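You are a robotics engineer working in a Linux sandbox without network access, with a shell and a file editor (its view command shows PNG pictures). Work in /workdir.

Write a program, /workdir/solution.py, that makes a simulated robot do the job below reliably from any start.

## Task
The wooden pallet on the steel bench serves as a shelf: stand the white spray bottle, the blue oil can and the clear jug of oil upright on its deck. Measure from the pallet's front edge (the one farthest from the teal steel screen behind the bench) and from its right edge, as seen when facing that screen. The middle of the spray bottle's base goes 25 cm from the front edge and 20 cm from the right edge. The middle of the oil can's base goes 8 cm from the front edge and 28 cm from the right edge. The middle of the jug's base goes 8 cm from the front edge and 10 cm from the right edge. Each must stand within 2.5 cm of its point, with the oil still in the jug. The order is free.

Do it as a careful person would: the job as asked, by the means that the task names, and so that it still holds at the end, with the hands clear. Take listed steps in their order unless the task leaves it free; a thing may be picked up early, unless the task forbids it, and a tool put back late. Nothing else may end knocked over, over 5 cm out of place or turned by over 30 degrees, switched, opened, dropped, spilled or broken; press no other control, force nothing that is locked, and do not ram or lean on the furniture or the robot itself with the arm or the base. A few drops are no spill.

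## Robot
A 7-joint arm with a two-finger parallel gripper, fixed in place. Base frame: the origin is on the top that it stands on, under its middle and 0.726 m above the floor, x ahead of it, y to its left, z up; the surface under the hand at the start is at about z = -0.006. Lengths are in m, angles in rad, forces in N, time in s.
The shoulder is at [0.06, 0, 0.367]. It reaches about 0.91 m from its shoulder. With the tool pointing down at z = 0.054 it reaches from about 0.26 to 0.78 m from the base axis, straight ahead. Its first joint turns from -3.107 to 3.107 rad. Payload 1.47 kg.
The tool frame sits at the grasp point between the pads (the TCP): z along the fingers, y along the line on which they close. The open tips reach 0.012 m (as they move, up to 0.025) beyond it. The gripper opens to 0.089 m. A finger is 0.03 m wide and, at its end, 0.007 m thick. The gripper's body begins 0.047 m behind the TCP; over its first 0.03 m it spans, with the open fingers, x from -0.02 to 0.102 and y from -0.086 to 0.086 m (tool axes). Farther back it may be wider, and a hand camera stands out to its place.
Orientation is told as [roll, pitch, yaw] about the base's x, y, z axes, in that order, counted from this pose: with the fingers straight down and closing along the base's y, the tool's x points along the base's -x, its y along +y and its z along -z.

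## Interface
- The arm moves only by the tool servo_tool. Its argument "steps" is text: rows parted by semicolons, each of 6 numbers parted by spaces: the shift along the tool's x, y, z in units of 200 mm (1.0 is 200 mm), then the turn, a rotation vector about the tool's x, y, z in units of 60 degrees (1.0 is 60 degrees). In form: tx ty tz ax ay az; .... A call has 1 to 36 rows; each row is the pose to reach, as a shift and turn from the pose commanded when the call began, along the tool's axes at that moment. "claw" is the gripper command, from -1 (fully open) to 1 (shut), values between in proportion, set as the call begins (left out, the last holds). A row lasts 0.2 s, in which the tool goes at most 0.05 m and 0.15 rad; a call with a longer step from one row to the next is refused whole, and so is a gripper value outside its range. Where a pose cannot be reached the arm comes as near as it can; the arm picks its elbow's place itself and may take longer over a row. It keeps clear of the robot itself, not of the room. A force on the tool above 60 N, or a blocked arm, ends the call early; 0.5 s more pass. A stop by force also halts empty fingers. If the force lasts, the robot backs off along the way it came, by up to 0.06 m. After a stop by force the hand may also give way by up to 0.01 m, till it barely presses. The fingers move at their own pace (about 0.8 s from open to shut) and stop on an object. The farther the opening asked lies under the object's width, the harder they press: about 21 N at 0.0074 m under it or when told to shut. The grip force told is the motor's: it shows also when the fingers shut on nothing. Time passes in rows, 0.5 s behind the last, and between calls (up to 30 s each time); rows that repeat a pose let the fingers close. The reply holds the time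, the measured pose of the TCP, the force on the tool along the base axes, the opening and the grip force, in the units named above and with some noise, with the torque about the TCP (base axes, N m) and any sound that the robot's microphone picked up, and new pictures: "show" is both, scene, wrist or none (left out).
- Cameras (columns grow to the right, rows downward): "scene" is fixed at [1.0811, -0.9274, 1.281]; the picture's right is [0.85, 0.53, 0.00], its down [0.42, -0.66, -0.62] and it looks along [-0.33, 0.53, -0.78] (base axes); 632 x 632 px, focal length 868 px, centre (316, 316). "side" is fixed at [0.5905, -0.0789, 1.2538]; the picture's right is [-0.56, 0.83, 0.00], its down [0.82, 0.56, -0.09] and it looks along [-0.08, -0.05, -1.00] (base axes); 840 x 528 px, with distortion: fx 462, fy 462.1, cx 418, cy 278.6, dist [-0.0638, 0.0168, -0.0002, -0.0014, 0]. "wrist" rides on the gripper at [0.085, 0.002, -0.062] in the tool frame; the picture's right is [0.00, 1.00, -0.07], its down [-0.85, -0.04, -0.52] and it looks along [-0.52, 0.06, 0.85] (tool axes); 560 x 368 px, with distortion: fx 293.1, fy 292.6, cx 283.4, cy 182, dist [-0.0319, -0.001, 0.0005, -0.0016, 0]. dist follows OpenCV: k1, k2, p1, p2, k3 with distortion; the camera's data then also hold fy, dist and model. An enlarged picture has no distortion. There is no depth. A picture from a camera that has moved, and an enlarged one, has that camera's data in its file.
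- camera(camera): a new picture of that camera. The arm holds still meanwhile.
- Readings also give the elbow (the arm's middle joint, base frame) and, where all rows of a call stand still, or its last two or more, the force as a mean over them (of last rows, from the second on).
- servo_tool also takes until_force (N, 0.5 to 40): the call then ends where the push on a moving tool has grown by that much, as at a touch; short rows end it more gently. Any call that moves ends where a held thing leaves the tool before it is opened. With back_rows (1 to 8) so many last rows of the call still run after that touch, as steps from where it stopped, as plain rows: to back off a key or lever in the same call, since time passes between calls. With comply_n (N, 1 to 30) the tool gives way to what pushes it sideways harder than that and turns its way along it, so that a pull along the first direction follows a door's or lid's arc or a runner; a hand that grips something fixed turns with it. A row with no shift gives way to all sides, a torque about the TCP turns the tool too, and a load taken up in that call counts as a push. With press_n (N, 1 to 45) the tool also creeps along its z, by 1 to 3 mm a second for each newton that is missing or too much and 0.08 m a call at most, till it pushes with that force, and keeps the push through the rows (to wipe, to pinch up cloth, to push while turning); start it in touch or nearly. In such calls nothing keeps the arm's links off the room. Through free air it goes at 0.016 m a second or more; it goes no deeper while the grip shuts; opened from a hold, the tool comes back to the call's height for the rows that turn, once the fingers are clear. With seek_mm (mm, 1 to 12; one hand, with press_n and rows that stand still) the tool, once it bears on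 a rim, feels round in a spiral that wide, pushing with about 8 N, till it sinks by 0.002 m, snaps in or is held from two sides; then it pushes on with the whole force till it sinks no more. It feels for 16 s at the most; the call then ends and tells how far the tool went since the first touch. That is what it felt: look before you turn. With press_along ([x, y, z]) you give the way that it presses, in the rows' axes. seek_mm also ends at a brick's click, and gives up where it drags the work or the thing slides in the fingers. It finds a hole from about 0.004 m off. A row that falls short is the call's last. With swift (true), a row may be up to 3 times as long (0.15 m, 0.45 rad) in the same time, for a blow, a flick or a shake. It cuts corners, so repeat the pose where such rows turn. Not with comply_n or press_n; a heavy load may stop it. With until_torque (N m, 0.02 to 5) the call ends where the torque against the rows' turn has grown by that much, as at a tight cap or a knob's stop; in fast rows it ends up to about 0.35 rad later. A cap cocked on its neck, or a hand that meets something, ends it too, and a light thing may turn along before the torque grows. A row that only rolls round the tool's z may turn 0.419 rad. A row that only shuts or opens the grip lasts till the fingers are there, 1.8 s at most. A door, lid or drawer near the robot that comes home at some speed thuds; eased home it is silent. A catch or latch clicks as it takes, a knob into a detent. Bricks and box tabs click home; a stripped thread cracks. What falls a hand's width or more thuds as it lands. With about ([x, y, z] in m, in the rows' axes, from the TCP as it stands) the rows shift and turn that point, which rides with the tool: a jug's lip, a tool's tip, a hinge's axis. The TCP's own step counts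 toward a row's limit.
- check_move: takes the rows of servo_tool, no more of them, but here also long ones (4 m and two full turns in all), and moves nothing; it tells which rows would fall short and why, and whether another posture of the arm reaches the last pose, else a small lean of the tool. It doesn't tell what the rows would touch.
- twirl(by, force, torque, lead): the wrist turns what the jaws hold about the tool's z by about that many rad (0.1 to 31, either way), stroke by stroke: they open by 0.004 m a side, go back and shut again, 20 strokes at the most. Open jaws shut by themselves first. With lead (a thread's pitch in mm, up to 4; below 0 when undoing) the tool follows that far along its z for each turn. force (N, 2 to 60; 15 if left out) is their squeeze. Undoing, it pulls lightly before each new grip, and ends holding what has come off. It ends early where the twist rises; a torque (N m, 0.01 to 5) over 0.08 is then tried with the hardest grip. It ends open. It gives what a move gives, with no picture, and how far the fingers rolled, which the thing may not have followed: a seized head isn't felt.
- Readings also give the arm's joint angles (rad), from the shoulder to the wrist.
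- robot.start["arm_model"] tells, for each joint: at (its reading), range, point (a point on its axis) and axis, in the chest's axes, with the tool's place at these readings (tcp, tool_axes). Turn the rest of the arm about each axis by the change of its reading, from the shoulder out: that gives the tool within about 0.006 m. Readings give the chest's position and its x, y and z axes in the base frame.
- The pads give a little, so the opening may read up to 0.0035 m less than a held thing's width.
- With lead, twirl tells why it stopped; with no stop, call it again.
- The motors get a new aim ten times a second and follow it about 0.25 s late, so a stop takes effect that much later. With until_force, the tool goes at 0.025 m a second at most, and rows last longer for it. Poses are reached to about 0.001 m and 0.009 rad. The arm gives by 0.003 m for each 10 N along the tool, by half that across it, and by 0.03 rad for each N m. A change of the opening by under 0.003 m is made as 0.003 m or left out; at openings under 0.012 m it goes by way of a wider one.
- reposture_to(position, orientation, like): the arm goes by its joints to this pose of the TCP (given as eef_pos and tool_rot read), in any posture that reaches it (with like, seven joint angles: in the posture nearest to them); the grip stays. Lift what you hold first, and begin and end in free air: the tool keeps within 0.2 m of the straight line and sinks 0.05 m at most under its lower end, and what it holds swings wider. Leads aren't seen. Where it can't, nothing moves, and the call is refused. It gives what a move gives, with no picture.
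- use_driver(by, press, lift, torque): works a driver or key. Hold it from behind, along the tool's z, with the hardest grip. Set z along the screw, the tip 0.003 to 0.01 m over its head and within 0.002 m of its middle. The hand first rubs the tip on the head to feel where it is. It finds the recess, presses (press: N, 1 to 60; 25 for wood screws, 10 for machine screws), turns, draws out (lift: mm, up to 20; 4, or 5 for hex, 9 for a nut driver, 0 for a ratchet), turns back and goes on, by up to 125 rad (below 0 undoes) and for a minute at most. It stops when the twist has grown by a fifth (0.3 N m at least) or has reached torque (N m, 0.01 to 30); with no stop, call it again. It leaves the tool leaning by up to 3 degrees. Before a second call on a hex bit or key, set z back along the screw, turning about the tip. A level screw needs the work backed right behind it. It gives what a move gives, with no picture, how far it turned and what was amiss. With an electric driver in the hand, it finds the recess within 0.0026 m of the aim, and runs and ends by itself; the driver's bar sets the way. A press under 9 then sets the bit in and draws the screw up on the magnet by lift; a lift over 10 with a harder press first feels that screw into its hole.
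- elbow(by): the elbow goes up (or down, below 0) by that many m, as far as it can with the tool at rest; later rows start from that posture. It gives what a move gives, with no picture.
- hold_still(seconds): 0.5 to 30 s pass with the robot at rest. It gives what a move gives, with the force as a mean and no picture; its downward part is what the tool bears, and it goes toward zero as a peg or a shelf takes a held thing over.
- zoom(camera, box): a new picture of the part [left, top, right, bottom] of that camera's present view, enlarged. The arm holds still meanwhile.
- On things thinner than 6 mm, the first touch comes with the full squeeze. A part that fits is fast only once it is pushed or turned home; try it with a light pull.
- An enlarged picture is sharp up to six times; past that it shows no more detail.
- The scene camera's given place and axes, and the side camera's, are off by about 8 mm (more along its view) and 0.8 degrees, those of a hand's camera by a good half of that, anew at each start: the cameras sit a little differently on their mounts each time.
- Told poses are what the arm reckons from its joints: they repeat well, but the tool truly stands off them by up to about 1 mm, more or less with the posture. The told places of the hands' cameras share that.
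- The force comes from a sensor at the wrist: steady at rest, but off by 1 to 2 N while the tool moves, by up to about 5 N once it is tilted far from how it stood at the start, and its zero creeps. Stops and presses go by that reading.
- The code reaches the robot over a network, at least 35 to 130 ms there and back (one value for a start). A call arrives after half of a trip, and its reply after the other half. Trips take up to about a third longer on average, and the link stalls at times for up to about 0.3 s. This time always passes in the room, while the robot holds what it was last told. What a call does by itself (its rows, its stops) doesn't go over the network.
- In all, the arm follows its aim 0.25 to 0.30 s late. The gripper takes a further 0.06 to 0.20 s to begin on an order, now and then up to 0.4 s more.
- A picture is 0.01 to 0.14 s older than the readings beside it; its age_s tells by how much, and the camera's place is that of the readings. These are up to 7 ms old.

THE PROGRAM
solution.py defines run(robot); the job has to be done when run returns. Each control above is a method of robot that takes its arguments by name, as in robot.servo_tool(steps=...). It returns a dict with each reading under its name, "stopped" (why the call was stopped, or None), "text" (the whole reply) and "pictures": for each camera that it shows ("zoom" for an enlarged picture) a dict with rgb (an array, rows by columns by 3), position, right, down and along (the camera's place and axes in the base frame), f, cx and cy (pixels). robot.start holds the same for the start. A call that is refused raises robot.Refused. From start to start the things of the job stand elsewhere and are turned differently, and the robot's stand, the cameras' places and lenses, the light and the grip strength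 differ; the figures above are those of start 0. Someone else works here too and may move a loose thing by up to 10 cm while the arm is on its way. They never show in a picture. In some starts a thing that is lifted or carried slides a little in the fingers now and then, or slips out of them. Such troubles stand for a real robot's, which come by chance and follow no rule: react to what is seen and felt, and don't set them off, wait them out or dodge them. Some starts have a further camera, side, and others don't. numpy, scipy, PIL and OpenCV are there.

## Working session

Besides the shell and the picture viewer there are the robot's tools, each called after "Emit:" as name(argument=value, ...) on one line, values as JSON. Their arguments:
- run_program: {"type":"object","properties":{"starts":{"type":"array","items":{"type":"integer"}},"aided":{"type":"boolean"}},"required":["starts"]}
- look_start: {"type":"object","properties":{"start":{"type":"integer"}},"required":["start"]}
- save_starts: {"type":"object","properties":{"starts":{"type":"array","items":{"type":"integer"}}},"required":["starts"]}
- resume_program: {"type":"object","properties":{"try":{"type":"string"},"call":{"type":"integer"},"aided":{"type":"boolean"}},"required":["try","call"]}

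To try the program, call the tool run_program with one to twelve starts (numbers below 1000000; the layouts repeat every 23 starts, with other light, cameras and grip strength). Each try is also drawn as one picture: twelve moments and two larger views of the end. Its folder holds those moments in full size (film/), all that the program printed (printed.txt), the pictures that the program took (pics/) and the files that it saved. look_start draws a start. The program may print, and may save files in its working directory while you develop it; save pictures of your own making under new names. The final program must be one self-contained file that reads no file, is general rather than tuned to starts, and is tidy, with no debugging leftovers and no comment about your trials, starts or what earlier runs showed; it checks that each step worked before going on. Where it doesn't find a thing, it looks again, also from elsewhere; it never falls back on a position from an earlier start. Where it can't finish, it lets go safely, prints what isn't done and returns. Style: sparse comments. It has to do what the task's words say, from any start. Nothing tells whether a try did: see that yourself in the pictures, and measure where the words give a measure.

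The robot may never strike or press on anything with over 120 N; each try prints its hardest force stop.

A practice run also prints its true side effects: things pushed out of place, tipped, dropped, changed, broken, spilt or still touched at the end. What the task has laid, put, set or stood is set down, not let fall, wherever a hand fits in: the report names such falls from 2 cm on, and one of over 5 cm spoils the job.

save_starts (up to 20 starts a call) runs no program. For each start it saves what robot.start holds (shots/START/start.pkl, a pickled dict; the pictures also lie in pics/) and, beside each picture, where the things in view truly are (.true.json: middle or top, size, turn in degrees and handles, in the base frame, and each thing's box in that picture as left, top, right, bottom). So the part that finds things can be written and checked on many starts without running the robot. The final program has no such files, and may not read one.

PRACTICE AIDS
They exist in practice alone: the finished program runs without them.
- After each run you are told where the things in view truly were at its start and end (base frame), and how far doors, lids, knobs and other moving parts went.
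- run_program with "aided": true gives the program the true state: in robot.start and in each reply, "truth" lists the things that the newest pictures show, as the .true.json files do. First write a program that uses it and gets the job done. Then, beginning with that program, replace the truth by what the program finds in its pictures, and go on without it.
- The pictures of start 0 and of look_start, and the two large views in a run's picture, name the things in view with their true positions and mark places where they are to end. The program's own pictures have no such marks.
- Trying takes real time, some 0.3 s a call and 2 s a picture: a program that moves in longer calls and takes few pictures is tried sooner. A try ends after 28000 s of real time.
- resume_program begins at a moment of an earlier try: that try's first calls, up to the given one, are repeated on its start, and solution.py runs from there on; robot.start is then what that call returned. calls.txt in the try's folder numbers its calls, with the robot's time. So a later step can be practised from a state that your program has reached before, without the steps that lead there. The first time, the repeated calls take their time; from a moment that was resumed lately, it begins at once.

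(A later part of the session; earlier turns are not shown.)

```bash
cd /workdir && cat src/a_geometry.py src/b_things.py src/f_arm.py
```

```text
"""Stand the spray bottle, the oil can and the jug of oil on their points on the pallet."""
from copy import copy
from dataclasses import dataclass
from itertools import combinations, product

import cv2
import numpy as np
from scipy.optimize import least_squares
from scipy.spatial import ConvexHull, cKDTree
from scipy.spatial.transform import Rotation

UP = np.array([0.0, 0.0, 1.0])
POINTING_DOWN = np.diag([-1.0, 1.0, -1.0])
FULL_OPENING = 0.089
TRAVEL_HEIGHT = 0.40
FALLEN_LEAN = 0.1
PALLET_HEIGHT = 0.13
BOARDS = ((0.0, 0.097), (0.102, 0.199), (0.229, 0.321))  # from the pallet's front edge


# ---------------------------------------------------------------- geometry

def unit(v):
    return v / np.maximum(np.linalg.norm(v, axis=-1, keepdims=True), 1e-12)


def wrap(angle):
    return (angle + np.pi) % (2 * np.pi) - np.pi


def make_pose(rotation, position):
    rotation, position = np.asarray(rotation, float), np.asarray(position, float)
    pose = np.zeros(np.broadcast_shapes(rotation.shape[:-2], position.shape[:-1]) + (4, 4))
    pose[..., :3, :3], pose[..., :3, 3], pose[..., 3, 3] = rotation, position, 1
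    return pose


def shift(vector):
    return make_pose(np.eye(3), vector)


def turn(rotvec):
    rotvec = np.asarray(rotvec, float)
    matrix = Rotation.from_rotvec(rotvec.reshape(-1, 3)).as_matrix()
    return make_pose(matrix.reshape(rotvec.shape + (3,)), np.zeros(3))


def upright(position, yaw):
    return shift(position) @ turn(np.multiply.outer(yaw, UP))


def origin(pose):
    return pose[..., :3, 3]


def yaw_of(pose):
    return np.arctan2(pose[..., 1, 0], pose[..., 0, 0])


def lean_of(pose):
    return np.arccos(np.clip(pose[..., 2, 2], -1, 1))


def transform(pose, points):
    return points @ np.swapaxes(pose[..., :3, :3], -1, -2) + pose[..., None, :3, 3]


def turn_between(a, b):
    """Rotation vector, in base axes, that takes pose a to pose b."""
    matrix = b[..., :3, :3] @ np.swapaxes(a[..., :3, :3], -1, -2)
    return Rotation.from_matrix(matrix.reshape(-1, 3, 3)).as_rotvec().reshape(matrix.shape[:-1])


def blend(a, b, share):
    rotation = turn(turn_between(a, b) * share) @ a
    return make_pose(rotation[..., :3, :3], origin(a) + (origin(b) - origin(a)) * share)


def line(a, b, step=0.03, step_angle=0.1):
    """Poses that lead from a to b, without a."""
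    count = max(np.linalg.norm(origin(b) - origin(a), axis=-1).max() / step,
                np.linalg.norm(turn_between(a, b), axis=-1).max() / step_angle)
    count = max(1, int(np.ceil(count - 1e-6)))
    return [blend(a, b, k / count) for k in range(1, count + 1)]


def paced(poses, step=0.035, step_angle=0.14):
    """Poses along a path, without the first: slow at its ends and where its own poses lie close."""
    poses = np.array(poses)
    lengths = np.maximum(np.linalg.norm(np.diff(origin(poses), axis=0), axis=1) / step,
                         np.linalg.norm(turn_between(poses[:-1], poses[1:]), axis=1) / step_angle).clip(0.7)
    count = int(lengths.sum()) + 3
    speeds = np.minimum(3, np.minimum(np.arange(count), np.arange(count)[::-1]) + 1)
    places = np.interp(np.cumsum(speeds) / speeds.sum() * lengths.sum(), np.r_[0, np.cumsum(lengths)], range(len(poses)))
    return [blend(poses[int(place)], poses[int(np.ceil(place))], place % 1) for place in places]


def hand_pose(position, heading, tilt, bank=0.0):
    """Fingers tilted from straight down toward heading, camera on top; angles in degrees."""
    heading, tilt, bank = np.radians([heading, tilt, bank])
    return upright(position, heading) @ turn([bank, 0, 0]) @ turn([0, -tilt, 0]) @ turn([np.pi, 0, 0])


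# ---------------------------------------------------------------- the three things
# A thing's frame sits in the middle of its base, with x toward its handle or the back of its head.

def rings(*levels, count=32):
    """Corners of a convex body given as level ellipses (z, radius) or (z, along x, along y)."""
    angle = np.arange(count) * 2 * np.pi / count
    return np.vstack([np.c_[radii[0] * np.cos(angle), radii[-1] * np.sin(angle), np.full(count, z)]
                      for z, *radii in levels])


def slab(outline, half_width):
    """Corners of a convex (x, z) outline drawn out along y."""
    return np.array([(x, y, z) for x, z in outline for y in (-half_width, half_width)])


def bent_rod(colour, *stations):
    """Convex pieces of a rod through stations (x, z, half thickness, half width)."""
    stations = np.array(stations)
    middles = np.c_[stations[:, 0], np.zeros(len(stations)), stations[:, 1]]
    normals = np.cross(unit(np.gradient(middles, axis=0)), [0, 1, 0])
    angle = np.arange(12) * np.pi / 6
    sections = [middle + np.outer(np.cos(angle), thick * normal) + np.outer(np.sin(angle), [0, wide, 0])
                for middle, normal, (thick, wide) in zip(middles, normals, stations[:, 2:])]
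    return [(colour, np.vstack(pair)) for pair in zip(sections, sections[1:])]


def facets_of(parts, spacing):
    """Evenly spread points on the parts, with their normals and colours."""
    weights = np.array([(i, j, 20 - i - j) for i in range(21) for j in range(21 - i)]) / 20
    hulls = [(colour, ConvexHull(corners)) for colour, corners in parts]
    points = np.vstack([(weights @ hull.points[hull.simplices]).reshape(-1, 3) for _, hull in hulls])
    normals = np.vstack([hull.equations[:, :3] for _, hull in hulls]).repeat(len(weights), axis=0)
    colours = np.hstack([[colour] * len(hull.simplices) for colour, hull in hulls]).repeat(len(weights))
    order = np.random.default_rng(0).permutation(len(points))
    kept = order[np.unique(np.round(points[order] / spacing), axis=0, return_index=True)[1]]
    return points[kept], normals[kept], colours[kept]


def strokes_along(spacing, *corners):
    """Short strokes (n, 2, 3) that follow one another through the corners."""
    points = [np.linspace(a, b, 2 + int(np.linalg.norm(np.subtract(b, a)) / spacing))
              for a, b in zip(corners, corners[1:])]
    return np.vstack([np.stack([run[:-1], run[1:]], axis=1) for run in points])


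def hoop(z, radius, lip=0.0):
    """Strokes round a level circle that bulges toward -x by lip."""
    angle = np.linspace(-np.pi, np.pi, 101)
    radius = radius + lip * np.exp(-(angle / 0.25) ** 2)
    return strokes_along(1, *np.c_[-radius * np.cos(angle), radius * np.sin(angle), np.full(len(angle), z)])


def pinch_from_above(x, lowest, heading, tilt):
    """A hand that closes along y, with its pads about x and their lowest corner at the given height."""
    drop = 0.024 * np.cos(np.radians(tilt)) + 0.015 * abs(np.sin(np.radians(tilt)))
    ahead = 0.006 * np.sin(np.radians(tilt)) * np.cos(np.radians(heading))
    return hand_pose([x - ahead, 0, lowest + drop], heading, tilt)


@dataclass
class Grasp:
    pose: np.ndarray
    back_off: np.ndarray
    opening: float
    widths: tuple
    cost: float
    firm: bool = True
    overrun: float = 0.02  # how far the hand feels on for the ground, in setting the thing down
    sink: float = 0.0  # how far the opened jaws go down, to get out from under an overhang
    swing: float = 0.0  # torque per radian with which a thing that hangs askew twists the hand


class Thing:
    name = ""
    goal = (0.0, 0.0)  # from the pallet's front edge, from its right edge
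    parts = ()  # convex pieces: colour, corners
    lines = {}  # borders that show besides the parts' outlines
    middle = (0.0, 0.0, 0.0)
    least_quality = 0.0  # of a credible sighting
    may_lie = True

    def __init__(self):
        self.pose = None
        self.scale = np.ones(3)
        self.measured = False
        self.tries = 0
        corners = np.vstack([corners for _, corners in self.parts])
        directions = np.array(list(product((-1, -0.4, 0, 0.4, 1), repeat=3)))
        self.extremes = corners[np.unique(np.argmax(corners @ directions.T, axis=0))]
        self.fine_skin = facets_of(self.parts, 0.007)[0]
        self.coarse_skin = np.vstack([facets_of(self.parts, 0.035)[0], self.extremes])
        self.facets = facets_of(self.parts, 0.02)

    def point(self, local):
        return transform(self.pose, np.array([local]) * self.scale)[0]

    def fallen(self):
        return lean_of(self.pose) > FALLEN_LEAN

    def sides(self, *tilts):
        """Sides, tilts and rolls with which a hand can come at it; there are more where it lies."""
        if self.fallen():
            return product((1, -1), (*tilts, 100, 112, 125, 140), (0, np.pi))
        return product((1, -1), tilts, (0,))

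    def spot(self, pallet):
        return transform(pallet, np.array([[-self.goal[1], self.goal[0], 0.0]]))[0]

    def miss(self, pallet):
        """How far it stands from its point."""
        if self.pose is None or self.fallen():
            return np.inf
        return np.linalg.norm(origin(self.pose) - self.spot(pallet))


class SprayBottle(Thing):
    name = "spray bottle"
    goal = (0.25, 0.20)
    middle = (0.0, 0.0, 0.15)
    least_quality = 0.45
    parts = [
        ("label", rings((0.0, 0.047, 0.025), (0.008, 0.054, 0.03), (0.10, 0.054, 0.03))),
        ("white", rings((0.10, 0.054, 0.03), (0.12, 0.0485, 0.0275), (0.135, 0.041, 0.023), (0.183, 0.0135))),
        ("white", rings((0.175, 0.014), (0.206, 0.0135))),
        ("green", rings((0.206, 0.016), (0.222, 0.0165))),
        ("green", rings((0.222, 0.011), (0.237, 0.011))),
        ("white", np.vstack([slab([(-0.042, 0.248), (-0.043, 0.267), (0.027, 0.265), (0.037, 0.236), (-0.015, 0.241)], 0.012),
                             slab([(-0.041, 0.244), (-0.042, 0.27), (0.0235, 0.27), (0.04, 0.234)], 0.0075)])),
        ("green", slab([(-0.057, 0.251), (-0.057, 0.265), (-0.044, 0.265), (-0.044, 0.251)], 0.008)),
        *bent_rod("green", (-0.037, 0.243, 0.003, 0.006), (-0.045, 0.22, 0.002, 0.007), (-0.042, 0.198, 0.003, 0.006)),
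    ]

    def grasps(self):
        """Holds of the collar, behind the trigger and under the head, or else pinches of the head's flat sides."""
        _, width, height = self.scale
        grasps = [Grasp(pinch_from_above(0.0, 0.233 * height, heading, tilt), 0.06 * UP, 0.08,
                        (0.017, 0.028 * width), 4 + abs(tilt - 25) / 100, firm=False)
                  for heading, tilts in ((180, range(-30, 81, 10)), (0, range(-30, 41, 10))) for tilt in tilts]
        short = 0.011 if self.fallen() else 0.003
        for (side, tilt, roll), heading in product(self.sides(55, 68, 78, 88), (85, 100, 115, 130)):
            pose = hand_pose([0.0015, 0, (0.19 + 0.00017 * tilt) * height], heading * side, tilt)
            grasps.append(Grasp(pose @ upright(-short * UP, roll), -0.06 * unit(pose[:3, 2] * [1, 1, 0]), 0.045,
                                (0.022, 0.04), abs(heading - 110) / 60 + (88 - tilt) / 18, sink=0.006, swing=1.1))
        return grasps


class OilCan(Thing):
    name = "oil can"
    goal = (0.08, 0.28)
    middle = (-0.01, 0.0, 0.09)
    spout = (-0.085, 0.0, 0.182)
    least_quality = 0.38
    parts = [
        ("blue", rings((0.0, 0.036), (0.004, 0.039), (0.066, 0.039), (0.092, 0.018))),
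        ("brass", rings((0.094, 0.0185), (0.108, 0.0195), (0.113, 0.008))),
        ("brass", rings((0.113, 0.007), (0.131, 0.008), count=16)),
        *bent_rod("brass", (0.0, 0.126, 0.004, 0.004), (-0.007, 0.142, 0.004, 0.005), (-0.0165, 0.156, 0.004, 0.0045),
                  (-0.036, 0.17, 0.004, 0.004), (-0.06, 0.18, 0.003, 0.0035), (-0.09, 0.1825, 0.003, 0.003),
                  (-0.121, 0.181, 0.002, 0.0025)),
        *bent_rod("steel", (0.008, 0.1245, 0.001, 0.006), (0.03, 0.131, 0.001, 0.006), (0.06, 0.118, 0.001, 0.006)),
        *bent_rod("blue", (0.02, 0.106, 0.0015, 0.008), (0.057, 0.098, 0.0015, 0.007), (0.063, 0.0845, 0.0015, 0.007),
                  (0.0615, 0.0295, 0.0015, 0.007), (0.039, 0.016, 0.0015, 0.007)),
    ]

    def grasps(self):
        """Holds of the handle, with one finger through it, or else pinches of the spout's root."""
        length, _, height = self.scale
        grasps = [Grasp(pinch_from_above(-0.011 * length, 0.132 * height, heading, tilt), 0.07 * UP, 0.07,
                        (0.003, 0.019), 4 + abs(tilt - 20) / 100, firm=False)
                  for heading, tilts in ((180, range(0, 71, 10)), (0, range(-30, 21, 10))) for tilt in tilts]
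        for side, tilt, roll in self.sides(50, 60, 70, 80, 90):
            handle = hand_pose([0.0622 * length, 0, (0.052 + 0.0002 * tilt) * height], 90 * side, tilt)
            grasps.append(Grasp(handle @ upright(-0.006 * UP, roll), -0.05 * handle[:3, 2], 0.016, (0.0005, 0.012),
                                abs(90 - tilt) / 30, sink=0.002))
            for around in (0, 0.4, -0.4, 0.8, -0.8) if self.fallen() else (0,):
                spout = (shift([-0.0125 * length, 0, 0.151 * height]) @ turn(around * np.array([-0.64, 0, 0.77]))
                         @ hand_pose(np.zeros(3), 90 * side, tilt, -40 * side) @ upright(-0.004 * UP, roll))
                grasps.append(Grasp(spout, -0.06 * spout[:3, 2], 0.04, (0.003, 0.019),
                                    7 + abs(90 - tilt) / 30 + abs(around), firm=False))
        return grasps

    def towing_grasps(self):
        poses = [hand_pose(self.scale * (-0.108, 0, 0.184), 0, tilt) for tilt in (45, 55, 65, 75)]
        return [Grasp(pose, -0.05 * pose[:3, 2], 0.05, (0.001, 0.012), 0, overrun=0.001) for pose in poses]


class Jug(Thing):
    name = "jug"
    goal = (0.08, 0.10)
    middle = (0.0, 0.0, 0.10)
    hook = (0.095, 0.0, 0.062)
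    least_quality = 0.26
    may_lie = False
    height = 0.145
    parts = [
        ("clear", rings((0.0, 0.0495), (height, 0.0603))),
        ("clear", np.vstack([slab([(-0.0535, height)], 0.028), slab([(-0.071, height), (-0.055, 0.11)], 0.005)])),
        *bent_rod("clear", (0.058, 0.1255, 0.005, 0.01), (0.085, 0.125, 0.004, 0.01), (0.0975, 0.117, 0.0045, 0.0105),
                  (0.0955, 0.071, 0.004, 0.01), (0.093, 0.0375, 0.005, 0.01)),
        ("oil", rings((0.0475, 0.04), (0.048, 0.052))),
    ]
    lines = {"rim": hoop(height, 0.0602, lip=0.011), "mouth": hoop(height, 0.057, lip=0.0114), "oil": hoop(0.047, 0.0515)}

    def grasps(self, tilts=(-25, -12, 0, 12, 25)):
        """Pinches of the wall, clear of the handle and the lip, with the pads along its taper."""
        grasps = []
        for around, side, way, tilt in product((45, 65, 85, 105, 120), (1, -1), (1, -1), tilts):
            depth = 0.032 - abs(tilt) * 0.0005
            pose = turn(np.radians(around * side) * UP) @ hand_pose(
                [0.0585 - 0.062 * depth, 0, self.height - depth], 90 * way, tilt, 4.5 * way)
            pose[:3, 3] *= self.scale
            grasps.append(Grasp(pose, (depth + 0.04) * UP, 0.044, (0.0015, 0.013),
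                                abs(tilt - 3) / 40 + abs(around - 80) / 150))
        return grasps


# ---------------------------------------------------------------- moving the arm

LONGEST_LEG = (0.9, 0.9, 1.2, 1.0, 1.6, 1.2, 3.2)


class Setback(Exception):
    """A step didn't go as planned."""


class Arm:
    def __init__(self, robot):
        self.robot = robot
        self.chain = Chain(robot.start)
        self.note(robot.start)
        self.tare = self.force

    def note(self, reply, aim=None):
        rotation = Rotation.from_euler("xyz", reply["tool_rot"]).as_matrix() @ POINTING_DOWN
        self.tool = make_pose(rotation, reply["eef_pos"])
        self.angles = np.array(reply["joint angles"])
        self.opening, self.grip = reply["gripper_width"], reply["gripper_force"]
        self.force = np.array(reply.get("mean force", reply["contact_force"]))
        self.twist = self.tool[:3, 2] @ reply["moment"]
        self.stopped = reply["stopped"]
        self.arrived = (aim is not None and not self.stopped
                        and np.linalg.norm(origin(aim) - origin(self.tool)) < 0.008
                        and np.linalg.norm(turn_between(aim, self.tool)) < 0.05)
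        self.aim = aim if self.arrived else self.tool

    def move(self, path, **options):
        """Go through the poses, one to a row; tells whether the last was reached."""
        for first in range(0, len(path), 36):
            rows = np.linalg.inv(self.aim) @ np.array(path[first:first + 36])
            rows = np.c_[origin(rows) / 0.2, turn_between(np.eye(4), rows) / (np.pi / 3)]
            steps = "; ".join(" ".join(f"{value:.5f}" for value in row) for row in rows)
            self.note(self.robot.servo_tool(steps=steps, **options), path[first + len(rows) - 1])
            if not self.arrived:
                break
        return self.arrived

    def set_opening(self, opening):
        self.move([self.aim] * 3, claw=float(np.clip(1 - 2 * opening / FULL_OPENING, -1, 1)))

    def weigh(self, tare=False):
        self.note(self.robot.hold_still(seconds=0.5), self.aim)
        if tare:
            self.tare = self.force
        return -self.force[2]

    def mean_twist(self):
        """The torque about the fingers' direction."""
        twists = []
        for _ in range(4):
            self.weigh()
            twists.append(self.twist)
        return np.mean(twists)

    def give_way(self):
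        """Step aside till nothing leans on the open jaws any more."""
        across = unit(self.aim[:3, 1] * [1, 1, 0])
        for _ in range(14):
            self.weigh()
            push = (self.force - self.tare) @ across
            if abs(push) < 0.55:
                break
            self.move([shift(0.004 * np.sign(push) * across) @ self.aim])

    def repose(self, angles):
        pose = self.chain.tool_pose(angles[None])[0]
        orientation = Rotation.from_matrix(pose[:3, :3] @ POINTING_DOWN).as_euler("xyz")
        try:
            self.note(self.robot.reposture_to(position=origin(pose).tolist(), orientation=orientation.tolist(),
                                              like=angles.tolist()), pose)
        except self.robot.Refused:
            return False
        if not self.arrived:
            raise Setback(f"the arm didn't get to its posture ({self.stopped})")
        return True

    def travel(self, room, posture):
        """Go to a posture by the joints, by way of higher ones where the straight way isn't clear."""
        def higher(angles):
            tool = self.chain.tool_pose(angles[None])
            lift = 0.2 * UP + (self.chain.shoulder - origin(tool[0])) * [0.1, 0.1, 0]
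            return [self.chain.solve(shift(lift) @ tool, angles[None])[0][0],
                    np.array([self.chain.bearing(origin(tool[0])), -0.1, 0, 1.6, 0, 1.0, 0])]

        def least_gap(way):
            between = np.vstack([np.linspace(a, b, 16)[1:] for a, b in zip(way, way[1:])])
            return min(room.arm_gap(between, self.opening).min(), enough)

        for fewest_stops in (0, 3):
            here = self.angles
            enough = min(0.03, room.arm_gap(np.array([here, posture]), self.opening).min() - 0.004)
            stops = higher(here) + higher(posture)[::-1]
            ways = [[here, *via, posture] for count in range(fewest_stops, 5) for via in combinations(stops, count)]
            way = max(ways, key=least_gap)
            if least_gap(way) < min(LEAST_GAP, enough):
                return False
            legs = [angles for a, b in zip(way, way[1:])
                    for angles in np.linspace(a, b, 2 + int(np.max(np.abs(b - a) / LONGEST_LEG)))[1:]]
            if all(self.repose(angles) for angles in legs):
                return True
        return False

    def rise(self, room):
        """Take the empty hand back and then up to the height of travel, drawing it in where the arm is too short."""
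        inward = unit((self.chain.shoulder - origin(self.aim)) * [1, 1, 0])
        back, drawn = np.array(list(product((0.05, 0.025, 0), (0, 0.03, 0.06, 0.1, 0.16, -0.05)))).T
        corners = self.aim @ shift(np.outer(back, -UP))
        path = line(self.aim, corners) + line(corners, raised(shift(np.outer(drawn, inward)) @ corners))
        _, gap = room.follow(np.tile(self.angles, (len(corners), 1)), path, self.opening)
        self.move([poses[np.argmax(np.minimum(gap, 0.02))] for poses in path])
```

```bash
cd /workdir && cat src/d_views.py src/e*.py; cat dev/trace.py dev/notes.sh dev/sum.py dev/truth.py
```

```text
# ---------------------------------------------------------------- the hand camera

def camera_pose(picture):
    rotation = Rotation.from_matrix(np.array([picture["right"], picture["down"], picture["along"]]).T)
    return make_pose(rotation.as_matrix(), picture["position"])


def sample(image, pixels, blending=cv2.INTER_LINEAR):
    flat = pixels.reshape(-1, 2).astype(np.float32)
    padded = np.pad(flat, ((0, 1024 - len(flat) % 1024), (0, 0))).reshape(-1, 1024, 2)
    values = cv2.remap(image, padded, None, blending)
    return values.reshape(-1, *image.shape[2:])[:len(flat)].reshape(pixels.shape[:-1] + image.shape[2:])


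def blurred(image, sigma):
    return cv2.GaussianBlur(image, (0, 0), sigma)


def tints(rgb):
    """Log brightness, warmth (red over blue) and greenness. A colour cast only shifts them."""
    red, green, blue = np.moveaxis(np.log(rgb.astype(np.float32) + 4), -1, 0)
    return np.stack([(red + green + blue) / 3, red - blue, green - (red + blue) / 2], axis=-1)


def edge_field(rgb):
    """Edges as vectors at twice their angle, about 1 long however strong their contrast."""
    image = blurred(np.log(rgb.astype(np.float32) + 40), 0.7)
    dx, dy = (cv2.Sobel(image, -1, *order, scale=1 / 8) for order in ((1, 0), (0, 1)))
    energy = (dx ** 2 + dy ** 2).sum(2)
    field = np.dstack([(dx ** 2 - dy ** 2).sum(2), 2 * (dx * dy).sum(2)])
    return field / (2.2 * blurred(energy, 2.5) + 3 * np.median(energy))[..., None]


def colour_field(tint):
    """By colour, how much each pixel is like it, from -1 to 1."""
    light, warmth, green = np.moveaxis(tint, -1, 0)

    def within(*margins):
        return np.clip(np.min(margins, axis=0), -1, 1)

    like = {"white": within((0.16 - np.abs(warmth + 0.03)) / 0.05, (0.11 - np.abs(green)) / 0.03, (light - 4.4) / 0.25),
            "green": within((green - 0.21) / 0.06, (0.45 - np.abs(warmth)) / 0.1, (light - 3.2) / 0.3),
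            "blue": within((-warmth - green - 0.58) / 0.12, (0.04 - green) / 0.05, (light - 2.9) / 0.3),
            "oil": within((warmth - 0.48) / 0.12, (green - 0.16) / 0.05, (4.7 - light) / 0.2)}
    like["wood"] = (np.tanh(2 * (light - 4.5)) + np.tanh(6 * warmth)) / 2
    like["label"] = np.maximum(like["white"], like["green"])
    return {colour: np.ascontiguousarray(image, np.float32) for colour, image in like.items()}


class View:
    def __init__(self, picture, tool, opening):
        self.rgb = np.ascontiguousarray(picture["rgb"], np.uint8)
        self.focal = picture["f"]
        self.centre = np.array([picture["cx"], picture["cy"]]) - 0.5
        if picture.get("dist") is not None:
            lens, ideal = (np.array([[self.focal, 0, self.centre[0]], [0, fy, self.centre[1]], [0, 0, 1]])
                           for fy in (picture["fy"], self.focal))
            self.rgb = cv2.undistort(self.rgb, lens, np.array(picture["dist"]), None, ideal)
        self.tool, self.opening, self.told = tool, opening, camera_pose(picture)
        self.tint = tints(blurred(self.rgb.astype(np.float32), 0.8))
        self.adjust(np.eye(4), np.zeros(3))

        free = np.pad(np.ones(np.subtract(self.rgb.shape[:2], 8), np.float32), 4)
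        for side in (1, -1):
            finger = [(x, side * (opening / 2 + y), z) for x in (-0.02, 0.02)
                      for y, z in ((-0.005, 0.028), (0.013, 0.028), (-0.012, -0.05), (0.045, -0.05))]
            outline = self.project(transform(tool, np.array(finger)))
            cv2.fillConvexPoly(free, cv2.convexHull(outline.astype(np.int32)), 0)
        self.free = free
        self.raw_edges = edge_field(self.rgb)
        edges = self.raw_edges * free[..., None]
        self.edges = {"sharp": edges, "soft": 2.5 * blurred(edges, 2.5)}

    def adjust(self, correction, cast):
        self.pose = self.told @ correction
        self.inverse = np.linalg.inv(self.pose)
        self.colours = colour_field(self.tint - cast)

    def edge_match(self, edges, strokes, colour=None):
        """How well strokes (..., 2, 3) run along edges of the picture, with the colour on their right alone."""
        ends = self.project(strokes.reshape(-1, 3)).reshape(strokes.shape[:-1] + (2,))
        middles, ways = (ends[..., 0, :] + ends[..., 1, :]) / 2, ends[..., 1, :] - ends[..., 0, :]
        dx, dy = np.moveaxis(ways, -1, 0) / (np.hypot(ways[..., 0], ways[..., 1]) + 1e-9)
        found = sample(edges, middles)
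        match = found[..., 0] * (dy ** 2 - dx ** 2) - found[..., 1] * 2 * dx * dy
        if colour in self.colours:
            right = 2.5 * np.stack([-dy, dx], axis=-1)
            match += (sample(self.colours[colour], middles + right) - sample(self.colours[colour], middles - right)) / 4
        return match

    def project(self, points):
        local = transform(self.inverse, points)
        return self.centre + self.focal * local[..., :2] / np.maximum(local[..., 2:], 1e-3)

    def rays(self, pixels):
        return np.c_[(pixels - self.centre) / self.focal, np.ones(len(pixels))] @ self.pose[:3, :3].T

    def on_level(self, pixels, height):
        rays = self.rays(pixels)
        return origin(self.pose) + rays * ((height - self.pose[2, 3]) / np.minimum(rays[:, 2], -1e-3))[:, None]


class Camera:
    def __init__(self, robot, arm):
        self.robot, self.arm = robot, arm
        self.lens = robot.start["pictures"]["wrist"]
        self.mount = np.linalg.inv(arm.tool) @ camera_pose(self.lens)
        self.correction, self.cast = np.eye(4), np.zeros(3)

    def adjust(self, views, correction, cast):
        self.correction, self.cast = correction, cast
        for view in views:
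            view.adjust(correction, cast)

    def view(self, half_angle=None):
        """A picture, enlarged to reach this far (as a tangent) above and below its middle."""
        height, width = self.lens["rgb"].shape[:2]
        share = 1.0 if half_angle is None else 2 * half_angle * self.lens["f"] / height
        if share > 0.9:
            picture = self.robot.camera(camera="wrist")["pictures"]["wrist"]
        else:
            box = [round(size * (1 + way * share) / 2) for way in (-1, 1) for size in (width, height)]
            picture = self.robot.zoom(camera="wrist", box=box)["pictures"]["zoom"]
        view = View(picture, self.arm.tool, self.arm.opening)
        view.adjust(self.correction, self.cast)
        return view


def climb(score, spread, draws=1500, rounds=12, brood=200):
    """The parameters with the highest score, and that score, by ever narrower random draws about zero."""
    random, spread = np.random.default_rng(0), np.asarray(spread, float)
    tries = np.vstack([0 * spread, spread * random.standard_normal((draws, len(spread)))])
    scores = score(tries)
    for step in range(rounds):
        kept = np.argsort(-scores)[:24]
        a, b, c = tries[kept[random.integers(len(kept), size=(3, brood))]]
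        young = a + 0.5 * (b - c) + 0.3 * 0.75 ** step * spread * random.standard_normal(a.shape)
        tries, scores = np.vstack([tries[kept], young]), np.r_[scores[kept], score(young)]
    return tries[np.argmax(scores)], scores.max()


def posed(poses, strokes):
    return transform(poses, strokes.reshape(-1, 3)).reshape(poses.shape[:-2] + strokes.shape)


def matching_rays(views):
    """For pairs of views, the rays of the features that both show, in each camera's axes."""
    sift, features, pairs = cv2.SIFT_create(1500, contrastThreshold=0.02), [], []
    for view in views:
        points, looks = sift.detectAndCompute(cv2.cvtColor(view.rgb, cv2.COLOR_RGB2GRAY), view.free.astype(np.uint8))
        if len(points) > 10:
            features.append((view, unit(view.rays(cv2.KeyPoint_convert(points) - 0.25)), looks))
    for (a, rays_a, looks_a), (b, rays_b, looks_b) in combinations(features, 2):
        i, j = np.array([(best.queryIdx, best.trainIdx) for best, second in cv2.BFMatcher().knnMatch(looks_a, looks_b, 2)
                         if best.distance < 0.75 * second.distance], int).reshape(-1, 2).T
        meet = np.abs((unit(np.cross(origin(b.pose) - origin(a.pose), rays_a[i])) * rays_b[j]).sum(1)) < 0.05
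        if meet.sum() >= 8:
            pairs.append((a, b, rays_a[i[meet]] @ a.pose[:3, :3], rays_b[j[meet]] @ b.pose[:3, :3]))
    return pairs


def mount_correction(views):
    """How the camera truly sits: shifted till the fingers fit their picture, turned till the views agree."""
    def finger_edges(view):
        inner, outer = view.opening / 2, view.opening / 2 + 0.0075
        return np.vstack([posed(view.tool, [1, side, 1] * strokes_along(
            0.003, (-0.015, inner, -0.024), (-0.015, inner, 0.0115), (0.015, inner, 0.0115), (0.015, outer, 0.0115),
            (0.015, outer, -0.004))) for side in (1, -1)])

    def finger_match(offsets):
        return sum(view.edge_match(view.raw_edges, posed(shift(-offsets @ view.told[:3, :3].T), strokes)).mean(1)
                   for view, strokes in fingers)

    def correction(rotvec):
        return shift(tips) @ turn(rotvec) @ shift(offset - tips)

    def misses(rotvec):
        found = [rotvec / 0.008]
        for a, b, rays_a, rays_b in pairs:
            pose_a, pose_b = a.told @ correction(rotvec), b.told @ correction(rotvec)
            rays_a, rays_b = rays_a @ pose_a[:3, :3].T, rays_b @ pose_b[:3, :3].T
            across_a, across_b = (np.cross(origin(pose_b) - origin(pose_a), rays) for rays in (rays_a, rays_b))
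            found.append((across_a * rays_b).sum(1) / np.sqrt((across_a ** 2 + across_b ** 2).sum(1) + 1e-9) / 0.002)
        return np.concatenate(found)

    for view in views:
        view.adjust(np.eye(4), np.zeros(3))
    fingers, pairs = [(view, finger_edges(view)) for view in views], matching_rays(views)
    offset = climb(finger_match, [0.003, 0.003, 0.007], draws=4000)[0]
    tips = origin(views[0].inverse @ views[0].tool)
    return correction(least_squares(misses, np.zeros(3), loss="cauchy", x_scale=0.008).x)


# ---------------------------------------------------------------- finding the pallet

WOOD_TINT = np.array([0.0, 0.28, 0.07])


def spot_pallet(views, cell=0.008, reach=1.4):
    """The pallet, roughly, and how well its boards match a map of bright, warm surfaces at the deck's height."""
    axis = np.arange(-reach, reach, cell)
    grid = np.dstack([*np.meshgrid(axis, axis), np.full((len(axis), len(axis)), PALLET_HEIGHT - 0.005)])
    total, weight = np.zeros((2,) + grid.shape[:2], np.float32)
    for view in views:
        pixels = view.project(grid)
        seen = sample(view.free, pixels)
        total += seen * sample(view.colours["wood"], pixels)
        weight += seen
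    chart = total / (weight + 1e-3)

    x, y = np.meshgrid(np.arange(-45, 6) * cell, np.arange(-8, 45) * cell)
    wood = np.any([(near < y) & (y < far) for near, far in BOARDS], axis=0) & (x < 0)
    around = [(y < 0) & (x < 0), (y > 0) & (x < -0.06) & ~wood, x > 0]
    pattern = (wood / wood.sum() - np.mean([area / area.sum() for area in around], axis=0)).astype(np.float32)
    found = []
    for yaw in range(0, 360, 3):
        rotation = cv2.getRotationMatrix2D((reach / cell, reach / cell), yaw, 1)
        match = cv2.matchTemplate(cv2.warpAffine(chart, rotation, chart.shape), pattern / 2, cv2.TM_CCORR)
        _, quality, _, (column, row) = cv2.minMaxLoc(match)
        found.append((turn(np.radians(yaw) * UP) @ shift(grid[row, column] - [x[0, 0], y[0, 0], 0]), quality))
    return max(found, key=lambda entry: entry[1])


def fit_pallet(views, pallet):
    """The pallet as its front and right edges show it, and how well the worse of them matches."""
    sides = [(strokes_along(0.007, (-0.34, 0, 0), (0, 0, 0)), np.array([0, -0.008, 0])),
             (strokes_along(0.004, (0, 0, 0), (0, BOARDS[1][1], 0)), np.array([0.008, 0, 0]))]

    def match(view, poses, kind, edge, outward):
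        inside, outside = (sample(view.colours["wood"], view.project(transform(poses, edge[:, 0] + way * outward)))
                           for way in (-1, 1))
        return (view.edge_match(view.edges[kind], posed(poses, edge)) + (inside - outside) / 2).mean(1)

    def matches(poses, kind):
        return np.mean([[match(view, poses, kind, *side) for side in sides] for view in views], axis=0)

    def changed(changes):
        return pallet @ upright(changes[..., :3], changes[..., 3])

    for kind, spread in (("soft", (0.03, 0.012, 0.005, 0.025)), ("sharp", (0.002, 0.002, 0.002, 0.006))):
        pallet = changed(climb(lambda changes: matches(changed(changes), kind).sum(0), spread, draws=4000)[0])
    return pallet, matches(pallet[None], "sharp").min()


def colour_cast(views, pallet):
    """Half of the wood's departure from its usual tint is put down to the camera and the light."""
    points = transform(pallet, np.array(list(product(np.linspace(-0.34, -0.02, 20), (0.02, 0.06, 0.11, 0.16), [0]))))
    tint = np.vstack([sample(view.tint, view.project(points))[sample(view.free, view.project(points)) > 0.99]
                      for view in views])
    return (np.median(tint, axis=0) - WOOD_TINT) * [0, 0.5, 0.5]


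# ---------------------------------------------------------------- finding the things

@dataclass
class Sighting:
    pose: np.ndarray
    scale: np.ndarray
    quality: float = 0.0


def stretched(poses, scales):
    return poses * np.concatenate([scales, np.ones(scales.shape[:-1] + (1,))], axis=-1)[..., None, :]


def outline(thing, pose, view, spacing):
    """By colour, strokes in the thing's frame along the borders that the view should show."""
    parts = sorted(thing.parts, key=lambda part: -transform(view.inverse @ pose, part[1])[:, 2].mean())
    colours = np.array([""] + [colour for colour, _ in parts])
    paint, loops = np.zeros(view.free.shape, np.uint8), []
    for number, (_, corners) in enumerate(parts, 1):
        pixels = view.project(transform(pose, corners)).clip(-2000, 2000).astype(np.float32)
        hull = cv2.convexHull(pixels, returnPoints=False)[:, 0]
        cv2.fillConvexPoly(paint, np.round(pixels[hull]).astype(np.int32), number)
        hull = np.r_[hull, hull[0]]
        run = np.r_[0, np.cumsum(np.linalg.norm(np.diff(pixels[hull], axis=0), axis=1))]
        pitch = spacing * view.focal / max(0.05, transform(view.inverse @ pose, corners)[:, 2].mean())
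        stops = np.linspace(0, run[-1], 4 + int(run[-1] / pitch))
        loops.append(np.array([np.interp(stops, run, values) for values in corners[hull].T]).T)

    found = {}
    for number, loop in enumerate(loops, 1):
        pixels = view.project(transform(pose, loop))
        middles, right = (pixels[1:] + pixels[:-1]) / 2, unit(np.diff(pixels, axis=0))[:, ::-1] * [-1, 1]
        inside, outside = (sample(paint, middles + reach * right, cv2.INTER_NEAREST) for reach in (1, -2.5))
        shown = (inside == number) & (colours[outside] != colours[number])
        found.setdefault(colours[number], []).append(np.stack([loop[:-1], loop[1:]], axis=1)[shown])
    found = {colour: np.vstack(strokes) for colour, strokes in found.items()}
    found.update({colour: strokes[::round(spacing / 0.004)] for colour, strokes in thing.lines.items()})
    return {colour: strokes[sample(view.free, view.project(transform(pose, strokes[:, 0]))) > 0.5]
            for colour, strokes in found.items()}


def refine(thing, views, sighting, reach, tilting=False, sizing=False, rounds=10):
    """Shift and turn the sighting by about reach, till its outline lies on the edges in the views."""
    kind, spacing = ("soft", 0.008) if reach > 0.003 else ("sharp", 0.004)
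    outlines = [outline(thing, stretched(sighting.pose, sighting.scale), view, spacing) for view in views]
    count = sum(len(strokes) for borders in outlines for strokes in borders.values())
    pivot = transform(sighting.pose, np.array([thing.middle]) * UP)[0]

    def changed(changes):
        return (shift(pivot + changes[..., :3]) @ turn(changes[..., 3:6]) @ shift(-pivot) @ sighting.pose,
                sighting.scale + changes[..., [6, 7, 6]])

    def score(changes):
        poses, scales = changed(changes)
        match = sum(view.edge_match(view.edges[kind], posed(stretched(poses, scales), strokes), colour).sum(1)
                    for view, borders in zip(views, outlines) for colour, strokes in borders.items())
        return match / max(count, 0.2 / spacing) - 4 * ((scales - 1) ** 2).sum(1)

    spread = reach * np.array([1, 1, tilting, 8 * tilting, 8 * tilting, 14, 5 * sizing, 7 * sizing])
    change, quality = climb(score, spread, draws=40 * rounds, rounds=rounds, brood=80)
    return Sighting(*changed(change), quality)


def rough_poses(thing, views, room, standing, near, reach):
    """Unlike poses, best first, in which the thing's colours cover like colours in the views."""
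    random = np.random.default_rng(0)
    points, normals, colours = thing.facets
    points, extremes, middle = points * thing.scale, thing.extremes * thing.scale, np.array([thing.middle])
    groups = {colour: colours == colour for colour in np.unique(colours) if colour in views[0].colours}
    wobble = np.array([0, 0, 1] if standing else [1, 1, 1])

    def seated(poses, levels):
        return shift(np.outer(levels - transform(poses, extremes)[..., 2].min(1), UP)) @ poses

    def cover(poses):
        totals = dict.fromkeys(groups, 0.0)
        for view, (colour, group) in product(views, groups.items()):
            toward = unit(np.einsum("ni,nij->nj", origin(view.pose) - transform(poses, middle)[:, 0], poses[:, :3, :3]))
            facing = np.abs(toward @ normals[group].T) if colour == "oil" else np.maximum(0, toward @ normals[group].T)
            pixels = view.project(transform(poses, points[group]))
            like = sample(view.colours[colour], pixels) * sample(view.free, pixels)
            totals[colour] += (facing * np.maximum(like, -0.3)).mean(1)
        return sum(np.sign(total) * np.sqrt(np.abs(total)) for total in totals.values())

    poses, levels = [np.zeros((0, 4, 4))], [np.zeros(0)]
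    for view, (colour, group) in product(views, groups.items()):
        pixels = np.argwhere(blurred(view.colours[colour] * view.free, 1) > 0.2)[:, ::-1]
        if not len(pixels):
            continue
        count = (4000 if standing else 12000) // len(groups)
        yaw, roll = random.uniform(-np.pi, np.pi, (2, count))
        lean = np.radians(random.uniform(10, 150, count).clip(0, 90)) * wobble[0]
        level = room.pallet[2, 3] - PALLET_HEIGHT * random.integers(2, size=count)
        drawn = seated(turn(np.outer(yaw, UP)) @ turn(np.outer(lean, [1, 0, 0])) @ turn(np.outer(roll, UP)), level)
        anchors = transform(drawn, random.choice(points[group], (count, 1)))[:, 0]
        drawn = shift(view.on_level(random.choice(pixels, count), anchors[:, 2]) - anchors) @ drawn
        middles = transform(drawn, middle / 2)[:, 0]
        possible = ((np.abs(room.ground(middles) - level) < 0.01) & (room.gap(middles, True) > 0)
                    & (np.linalg.norm((middles - near)[:, :2], axis=1) < reach))
        poses.append(drawn[possible])
        levels.append(level[possible])
    poses, levels = np.vstack(poses), np.hstack(levels)
    if not len(poses):
        return []
    scores = cover(poses)
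    kept = np.argsort(-scores)[:300]
    poses, levels, scores = poses[kept], levels[kept], scores[kept]
    for size in np.linspace(1, 0.3, 15 if standing else 40):
        middles = transform(poses, middle / 2)[:, 0]
        move, spin = size * random.standard_normal((2, len(poses), 3))
        young = seated(shift(middles + 0.01 * move) @ turn(0.22 * spin * wobble) @ shift(-middles) @ poses, levels)
        young_scores = cover(young)
        better = young_scores > scores
        poses[better], scores[better] = young[better], young_scores[better]

    places, distinct = transform(poses, extremes), []
    for k in np.argsort(-scores):
        if scores[k] > 0 and all(np.linalg.norm(places[k] - places[j], axis=1).max() > 0.035 for j in distinct):
            distinct.append(k)
    return poses[distinct[:24]]


def rim_poses(thing, views, room, near, reach):
    """Upright poses in which the thing's rim lies on edges in the views, whatever the colours."""
    axis = np.arange(-reach, reach, 0.006)
    spots = (near + np.dstack([*np.meshgrid(axis, axis), np.zeros((len(axis), len(axis)))])).reshape(-1, 3)
    spots[:, 2] = room.ground(spots)
    spots = spots[room.gap(spots + 0.05 * UP, True) > 0.03]
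    rim, scores = thing.lines["rim"][::5], np.zeros(len(spots))
    for view in views:
        shown = np.flatnonzero(sample(view.free, view.project(spots + rim.mean(axis=(0, 1)))))
        for part in np.split(shown, range(5000, len(shown), 5000)):
            scores[part] += view.edge_match(view.edges["soft"], spots[part, None, None] + rim).mean(1)
    poses = []
    while len(poses) < 10 and len(spots):
        best = spots[np.argmax(scores)]
        poses.append(shift(best))
        apart = np.linalg.norm(spots - best, axis=1) > 0.04
        spots, scores = spots[apart], scores[apart]
    return poses


def search(thing, views, room, near, reach, standing=True, sizing=False):
    """The best sighting of the thing within reach of a point, if any."""
    def tried(poses):
        return [refine(thing, views, Sighting(pose, thing.scale), 0.009, not standing, rounds=3) for pose in poses]

    def best_refined(sightings, count, reach):
        sightings = sorted(sightings, key=lambda sighting: -sighting.quality)[:count]
        return [refine(thing, views, sighting, reach, not standing, sizing) for sighting in sightings]

    sightings = tried(rough_poses(thing, views, room, standing, near, reach))
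    if "rim" in thing.lines:
        sightings += tried(rim_poses(thing, views, room, near, reach))
    if not sightings:
        return None
    sightings = best_refined(best_refined(sightings, 6, 0.008), 4, 0.003)
    leader = max(sightings, key=lambda sighting: sighting.quality)
    turned = tried(leader.pose @ turn(np.outer(np.radians(range(20, 360, 20)), UP)))
    sightings += best_refined(best_refined(turned, 4, 0.005), 3, 0.003)
    return best_refined(best_refined(sightings, 2, 0.002), 1, 0.001)[0]


def search_any_way_up(thing, views, room, near, reach, sizing=False):
    """A credible sighting of the thing, if any: upright, unless a fallen one fits clearly better."""
    best = search(thing, views, room, near, reach, sizing=sizing)
    fallen = search(thing, views, room, near, reach, standing=False) if thing.may_lie else None
    if fallen and lean_of(fallen.pose) > FALLEN_LEAN and (not best or fallen.quality > best.quality + 0.06):
        best = fallen
    return best if best and best.quality > thing.least_quality else None


def has_moved(thing, view, room, must_show=False):
    in_view = sample(view.free, view.project(transform(thing.pose, thing.coarse_skin))).mean() > 0.8
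    if not (in_view or must_show):
        return False
    here = refine(thing, [view], Sighting(thing.pose, thing.scale), 0.0015, rounds=5)
    if must_show and here.quality < 0.22:
        return True
    if thing.fallen():
        return False
    found = search(thing, [view], room, origin(thing.pose), 0.15)
    return bool(found and found.quality > max(thing.least_quality, here.quality + 0.12)
                and np.linalg.norm(origin(found.pose) - origin(thing.pose)) > (0.008 if must_show else 0.03))


# ---- development tracing only
import pickle, time, traceback
np.set_printoptions(precision=3, suppress=True, linewidth=170)
LOG = []; NOTES = open('notes.txt', 'w'); STACK = []; NOW = [0]
def note(*a): print('%6.1f' % NOW[0], ' ' * len(STACK), *a, file=NOTES, flush=True)
def brief(x):
    if isinstance(x, Thing): return x.name
    if isinstance(x, Sighting): return 'at %s yaw %.0f lean %.0f s %s q %.2f' % (origin(x.pose), np.degrees(yaw_of(x.pose)), np.degrees(lean_of(x.pose)), x.scale[:2].round(2), x.quality)
    if isinstance(x, Pick): return ('cost %.2f %s %s' + ' ASIDE' * (x.way is not None)) % (x.cost, origin(x.grasp.pose), x.grasp.pose[:3, 2])
    if isinstance(x, Carry): return 'cost %.2f' % x.cost
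    if isinstance(x, tuple) and len(x) == 2 and getattr(x[0], 'shape', 0) == (4, 4): return '%s yaw %.1f q %.2f' % (origin(x[0]), np.degrees(yaw_of(x[0])), x[1])
    if isinstance(x, (bool, np.bool_, type(None))): return str(x)
    return ''
def traced(name, f, show=True):
    def g(*a, **k):
        tag = ' '.join([name] + [getattr(x, 'thing', x).name for x in a if isinstance(x, (Thing, Pick))]); STACK.append(tag)
        try: r = f(*a, **k)
        except Exception as e: STACK.pop(); note(tag, 'RAISED', repr(e)); raise
        STACK.pop()
        if show: note(tag, '#%d' % len(LOG), '->', brief(r))
        return r
    return g
for n in ('search', 'has_moved', 'spot_pallet', 'fit_pallet', 'plan_carry'): globals()[n] = traced(n, globals()[n])
for n in ('survey', 'find_pallet', 'sweep', 'measure', 'watch', 'approach', 'carry', 'touch_down', 'let_go', 'plan', 'handle'): setattr(Job, n, traced(n, getattr(Job, n), n in ('plan', 'measure', 'sweep', 'survey')))
class Spy:
    def __init__(s, r):
        s.r = r; s.start = dict(r.start); s.Refused = r.Refused; s.known = {}
        if s.start.get('time', 1) > 0:
            s.start.update(r.hold_still(seconds=.5)); s.start['pictures'] = r.camera(camera='wrist')['pictures']
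    def __getattr__(s, n):
        def f(**k):
            try: o = getattr(s.r, n)(**k)
            except s.Refused as e: note('REFUSED', n, e); raise
            NOW[0] = o.get('time', NOW[0]); s.known.update({t['name']: t for t in o.get('truth', [])})
            if o['stopped']: note('STOPPED', o['stopped'][:90])
            if 'heard' in o: note('HEARD', o['heard'])
            if 'eef_pos' in o and any(t.startswith(('carry', 'let_go', 'approach')) for t in STACK) and n != 'reposture_to':
                note(STACK[-1], n, o['eef_pos'], 'w', o['gripper_width'], 'g', o['gripper_force'], 'F', o['contact_force'], 'M', o['moment'], *[(t['centre'], t['foot_top_z'][0], t['tilt']) for t in o.get('truth', []) if t['name'].endswith(JOB[0].last.name)])
            for p in o['pictures'].values():
                a = JOB[0].arm; p = dict(p); p['rgb'] = cv2.imencode('.png', p['rgb'])[1]
                LOG.append(dict(tag='/'.join(STACK), cam='wrist', pic=p, tool=a.tool, q=a.angles, w=a.opening, truth=list(s.known.values()), things=[(t.pose, t.scale) for t in JOB[0].things]))
            return o
        return f
JOB = []; _init = Job.__init__; _run = run
def _i(s, r): JOB.append(s); _init(s, r)
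Job.__init__ = _i
def run(robot):
    try: _run(Spy(robot))
    finally:
        j = JOB[0]
        pickle.dump(dict(log=LOG, cal=(j.camera.correction, j.camera.cast, j.pallet), things=[(t.pose, t.scale) for t in j.things], start={k: v for k, v in robot.start.items() if k != 'pictures'}), open('trace.pkl', 'wb'))
grep -v -e 'has_moved.*False' -e '      search' -e ' measure ' -e 'plan_carry.*cost' /workdir/runs/$(echo $1 | sed s/_/_start/)/notes.txt | sed 's/spray bottle/spray/; s/servo_tool/sv/; s/hold_still/hs/; s/oil can/can/; s/  */ /g' | cut -c1-170
import re,glob,sys,numpy as np
def P(l): return [np.array(eval(x)) for x in re.findall(r'\[[^]]*\]',l)]
for f in sorted(glob.glob('/workdir/runs/%s_*/notes.txt'%sys.argv[1])):
    L=open(f).read().split('\n'); out=[]
    for i,l in enumerate(L):
        m=re.search(r' plan (\w+).*cost ([\d.]+) \[(.*?)\] \[(.*?)\]',l)
        if m:
            o=[float(x) for x in m[3].split()]; z=[float(x) for x in m[4].split()]; seg=[]
            for x in L[i+1:]:
                if ' plan ' in x: break
                seg.append(x)
            w=[x.split(' w ')[1].split()[0] for x in seg if re.search('carry .*servo_tool',x)]
            g=[P(x)[0][2] for x in seg if re.search('carry .*servo_tool',x)]; td=[P(x)[0][2] for x in seg if 'touch_down hold' in x]
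            sl='%.0f'%(1e3*((td[-1]-g[0]+.05)%.13-.05)) if td else '-'
            out.append('%s c%s x%.0f t%.0f w%s slid %s give %d'%(m[1],m[2],1e3*o[0],np.degrees(np.arccos(-z[2])),'/'.join('%.1f'%(1e3*float(x)) for x in w),sl,sum(bool(re.search('let_go .*hold',x)) for x in seg)))
        if 'REFUSED' in l or 'HEARD' in l: out.append(l.strip()[:60])
    print(f.split('/')[-2][9:],' | '.join(out))
def true_pallet(tr):
    p = {x['name']: x for x in tr}['front of the pallet']
    return upright(p['top'], np.radians(p['yaw'])) @ shift([0.215, -0.1845, 0])
def true_pose(tr, name):
    t = {x['name']: x for x in tr}['oil jug' if name == 'jug' else name]; sc = np.ones(3)
    if name == 'oil can': sc = np.array(t['size']) / [.1847, .078, .185]
    off = {'oil can': .027 * sc[0], 'jug': -.0145, 'spray bottle': .003}[name]
    return upright([*t['centre'][:2], t['foot_top_z'][0]], np.radians(t['yaw'])) @ shift([off, 0, 0]), sc

def errs(p, s, c, j):
    """each (x, y, deg) as told; returns errors in mm from the visible-edge goals"""
    import numpy as np
    def R(d): d=np.radians(d); return np.array([[np.cos(d),-np.sin(d)],[np.sin(d),np.cos(d)]])
    corner=np.array(p[:2])+R(p[2])@[.215,-.1845]; out=[]
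    for t,o,g in ((s,.003,(.25,.2)),(c,.027,(.08,.28)),(j,-.0145,(.08,.1))):
        b=np.array(t[:2])+R(t[2])@[o,0]; l=R(p[2]).T@(b-corner); out.append(np.round(1e3*(l-[-g[1],g[0]])))
    return out
```

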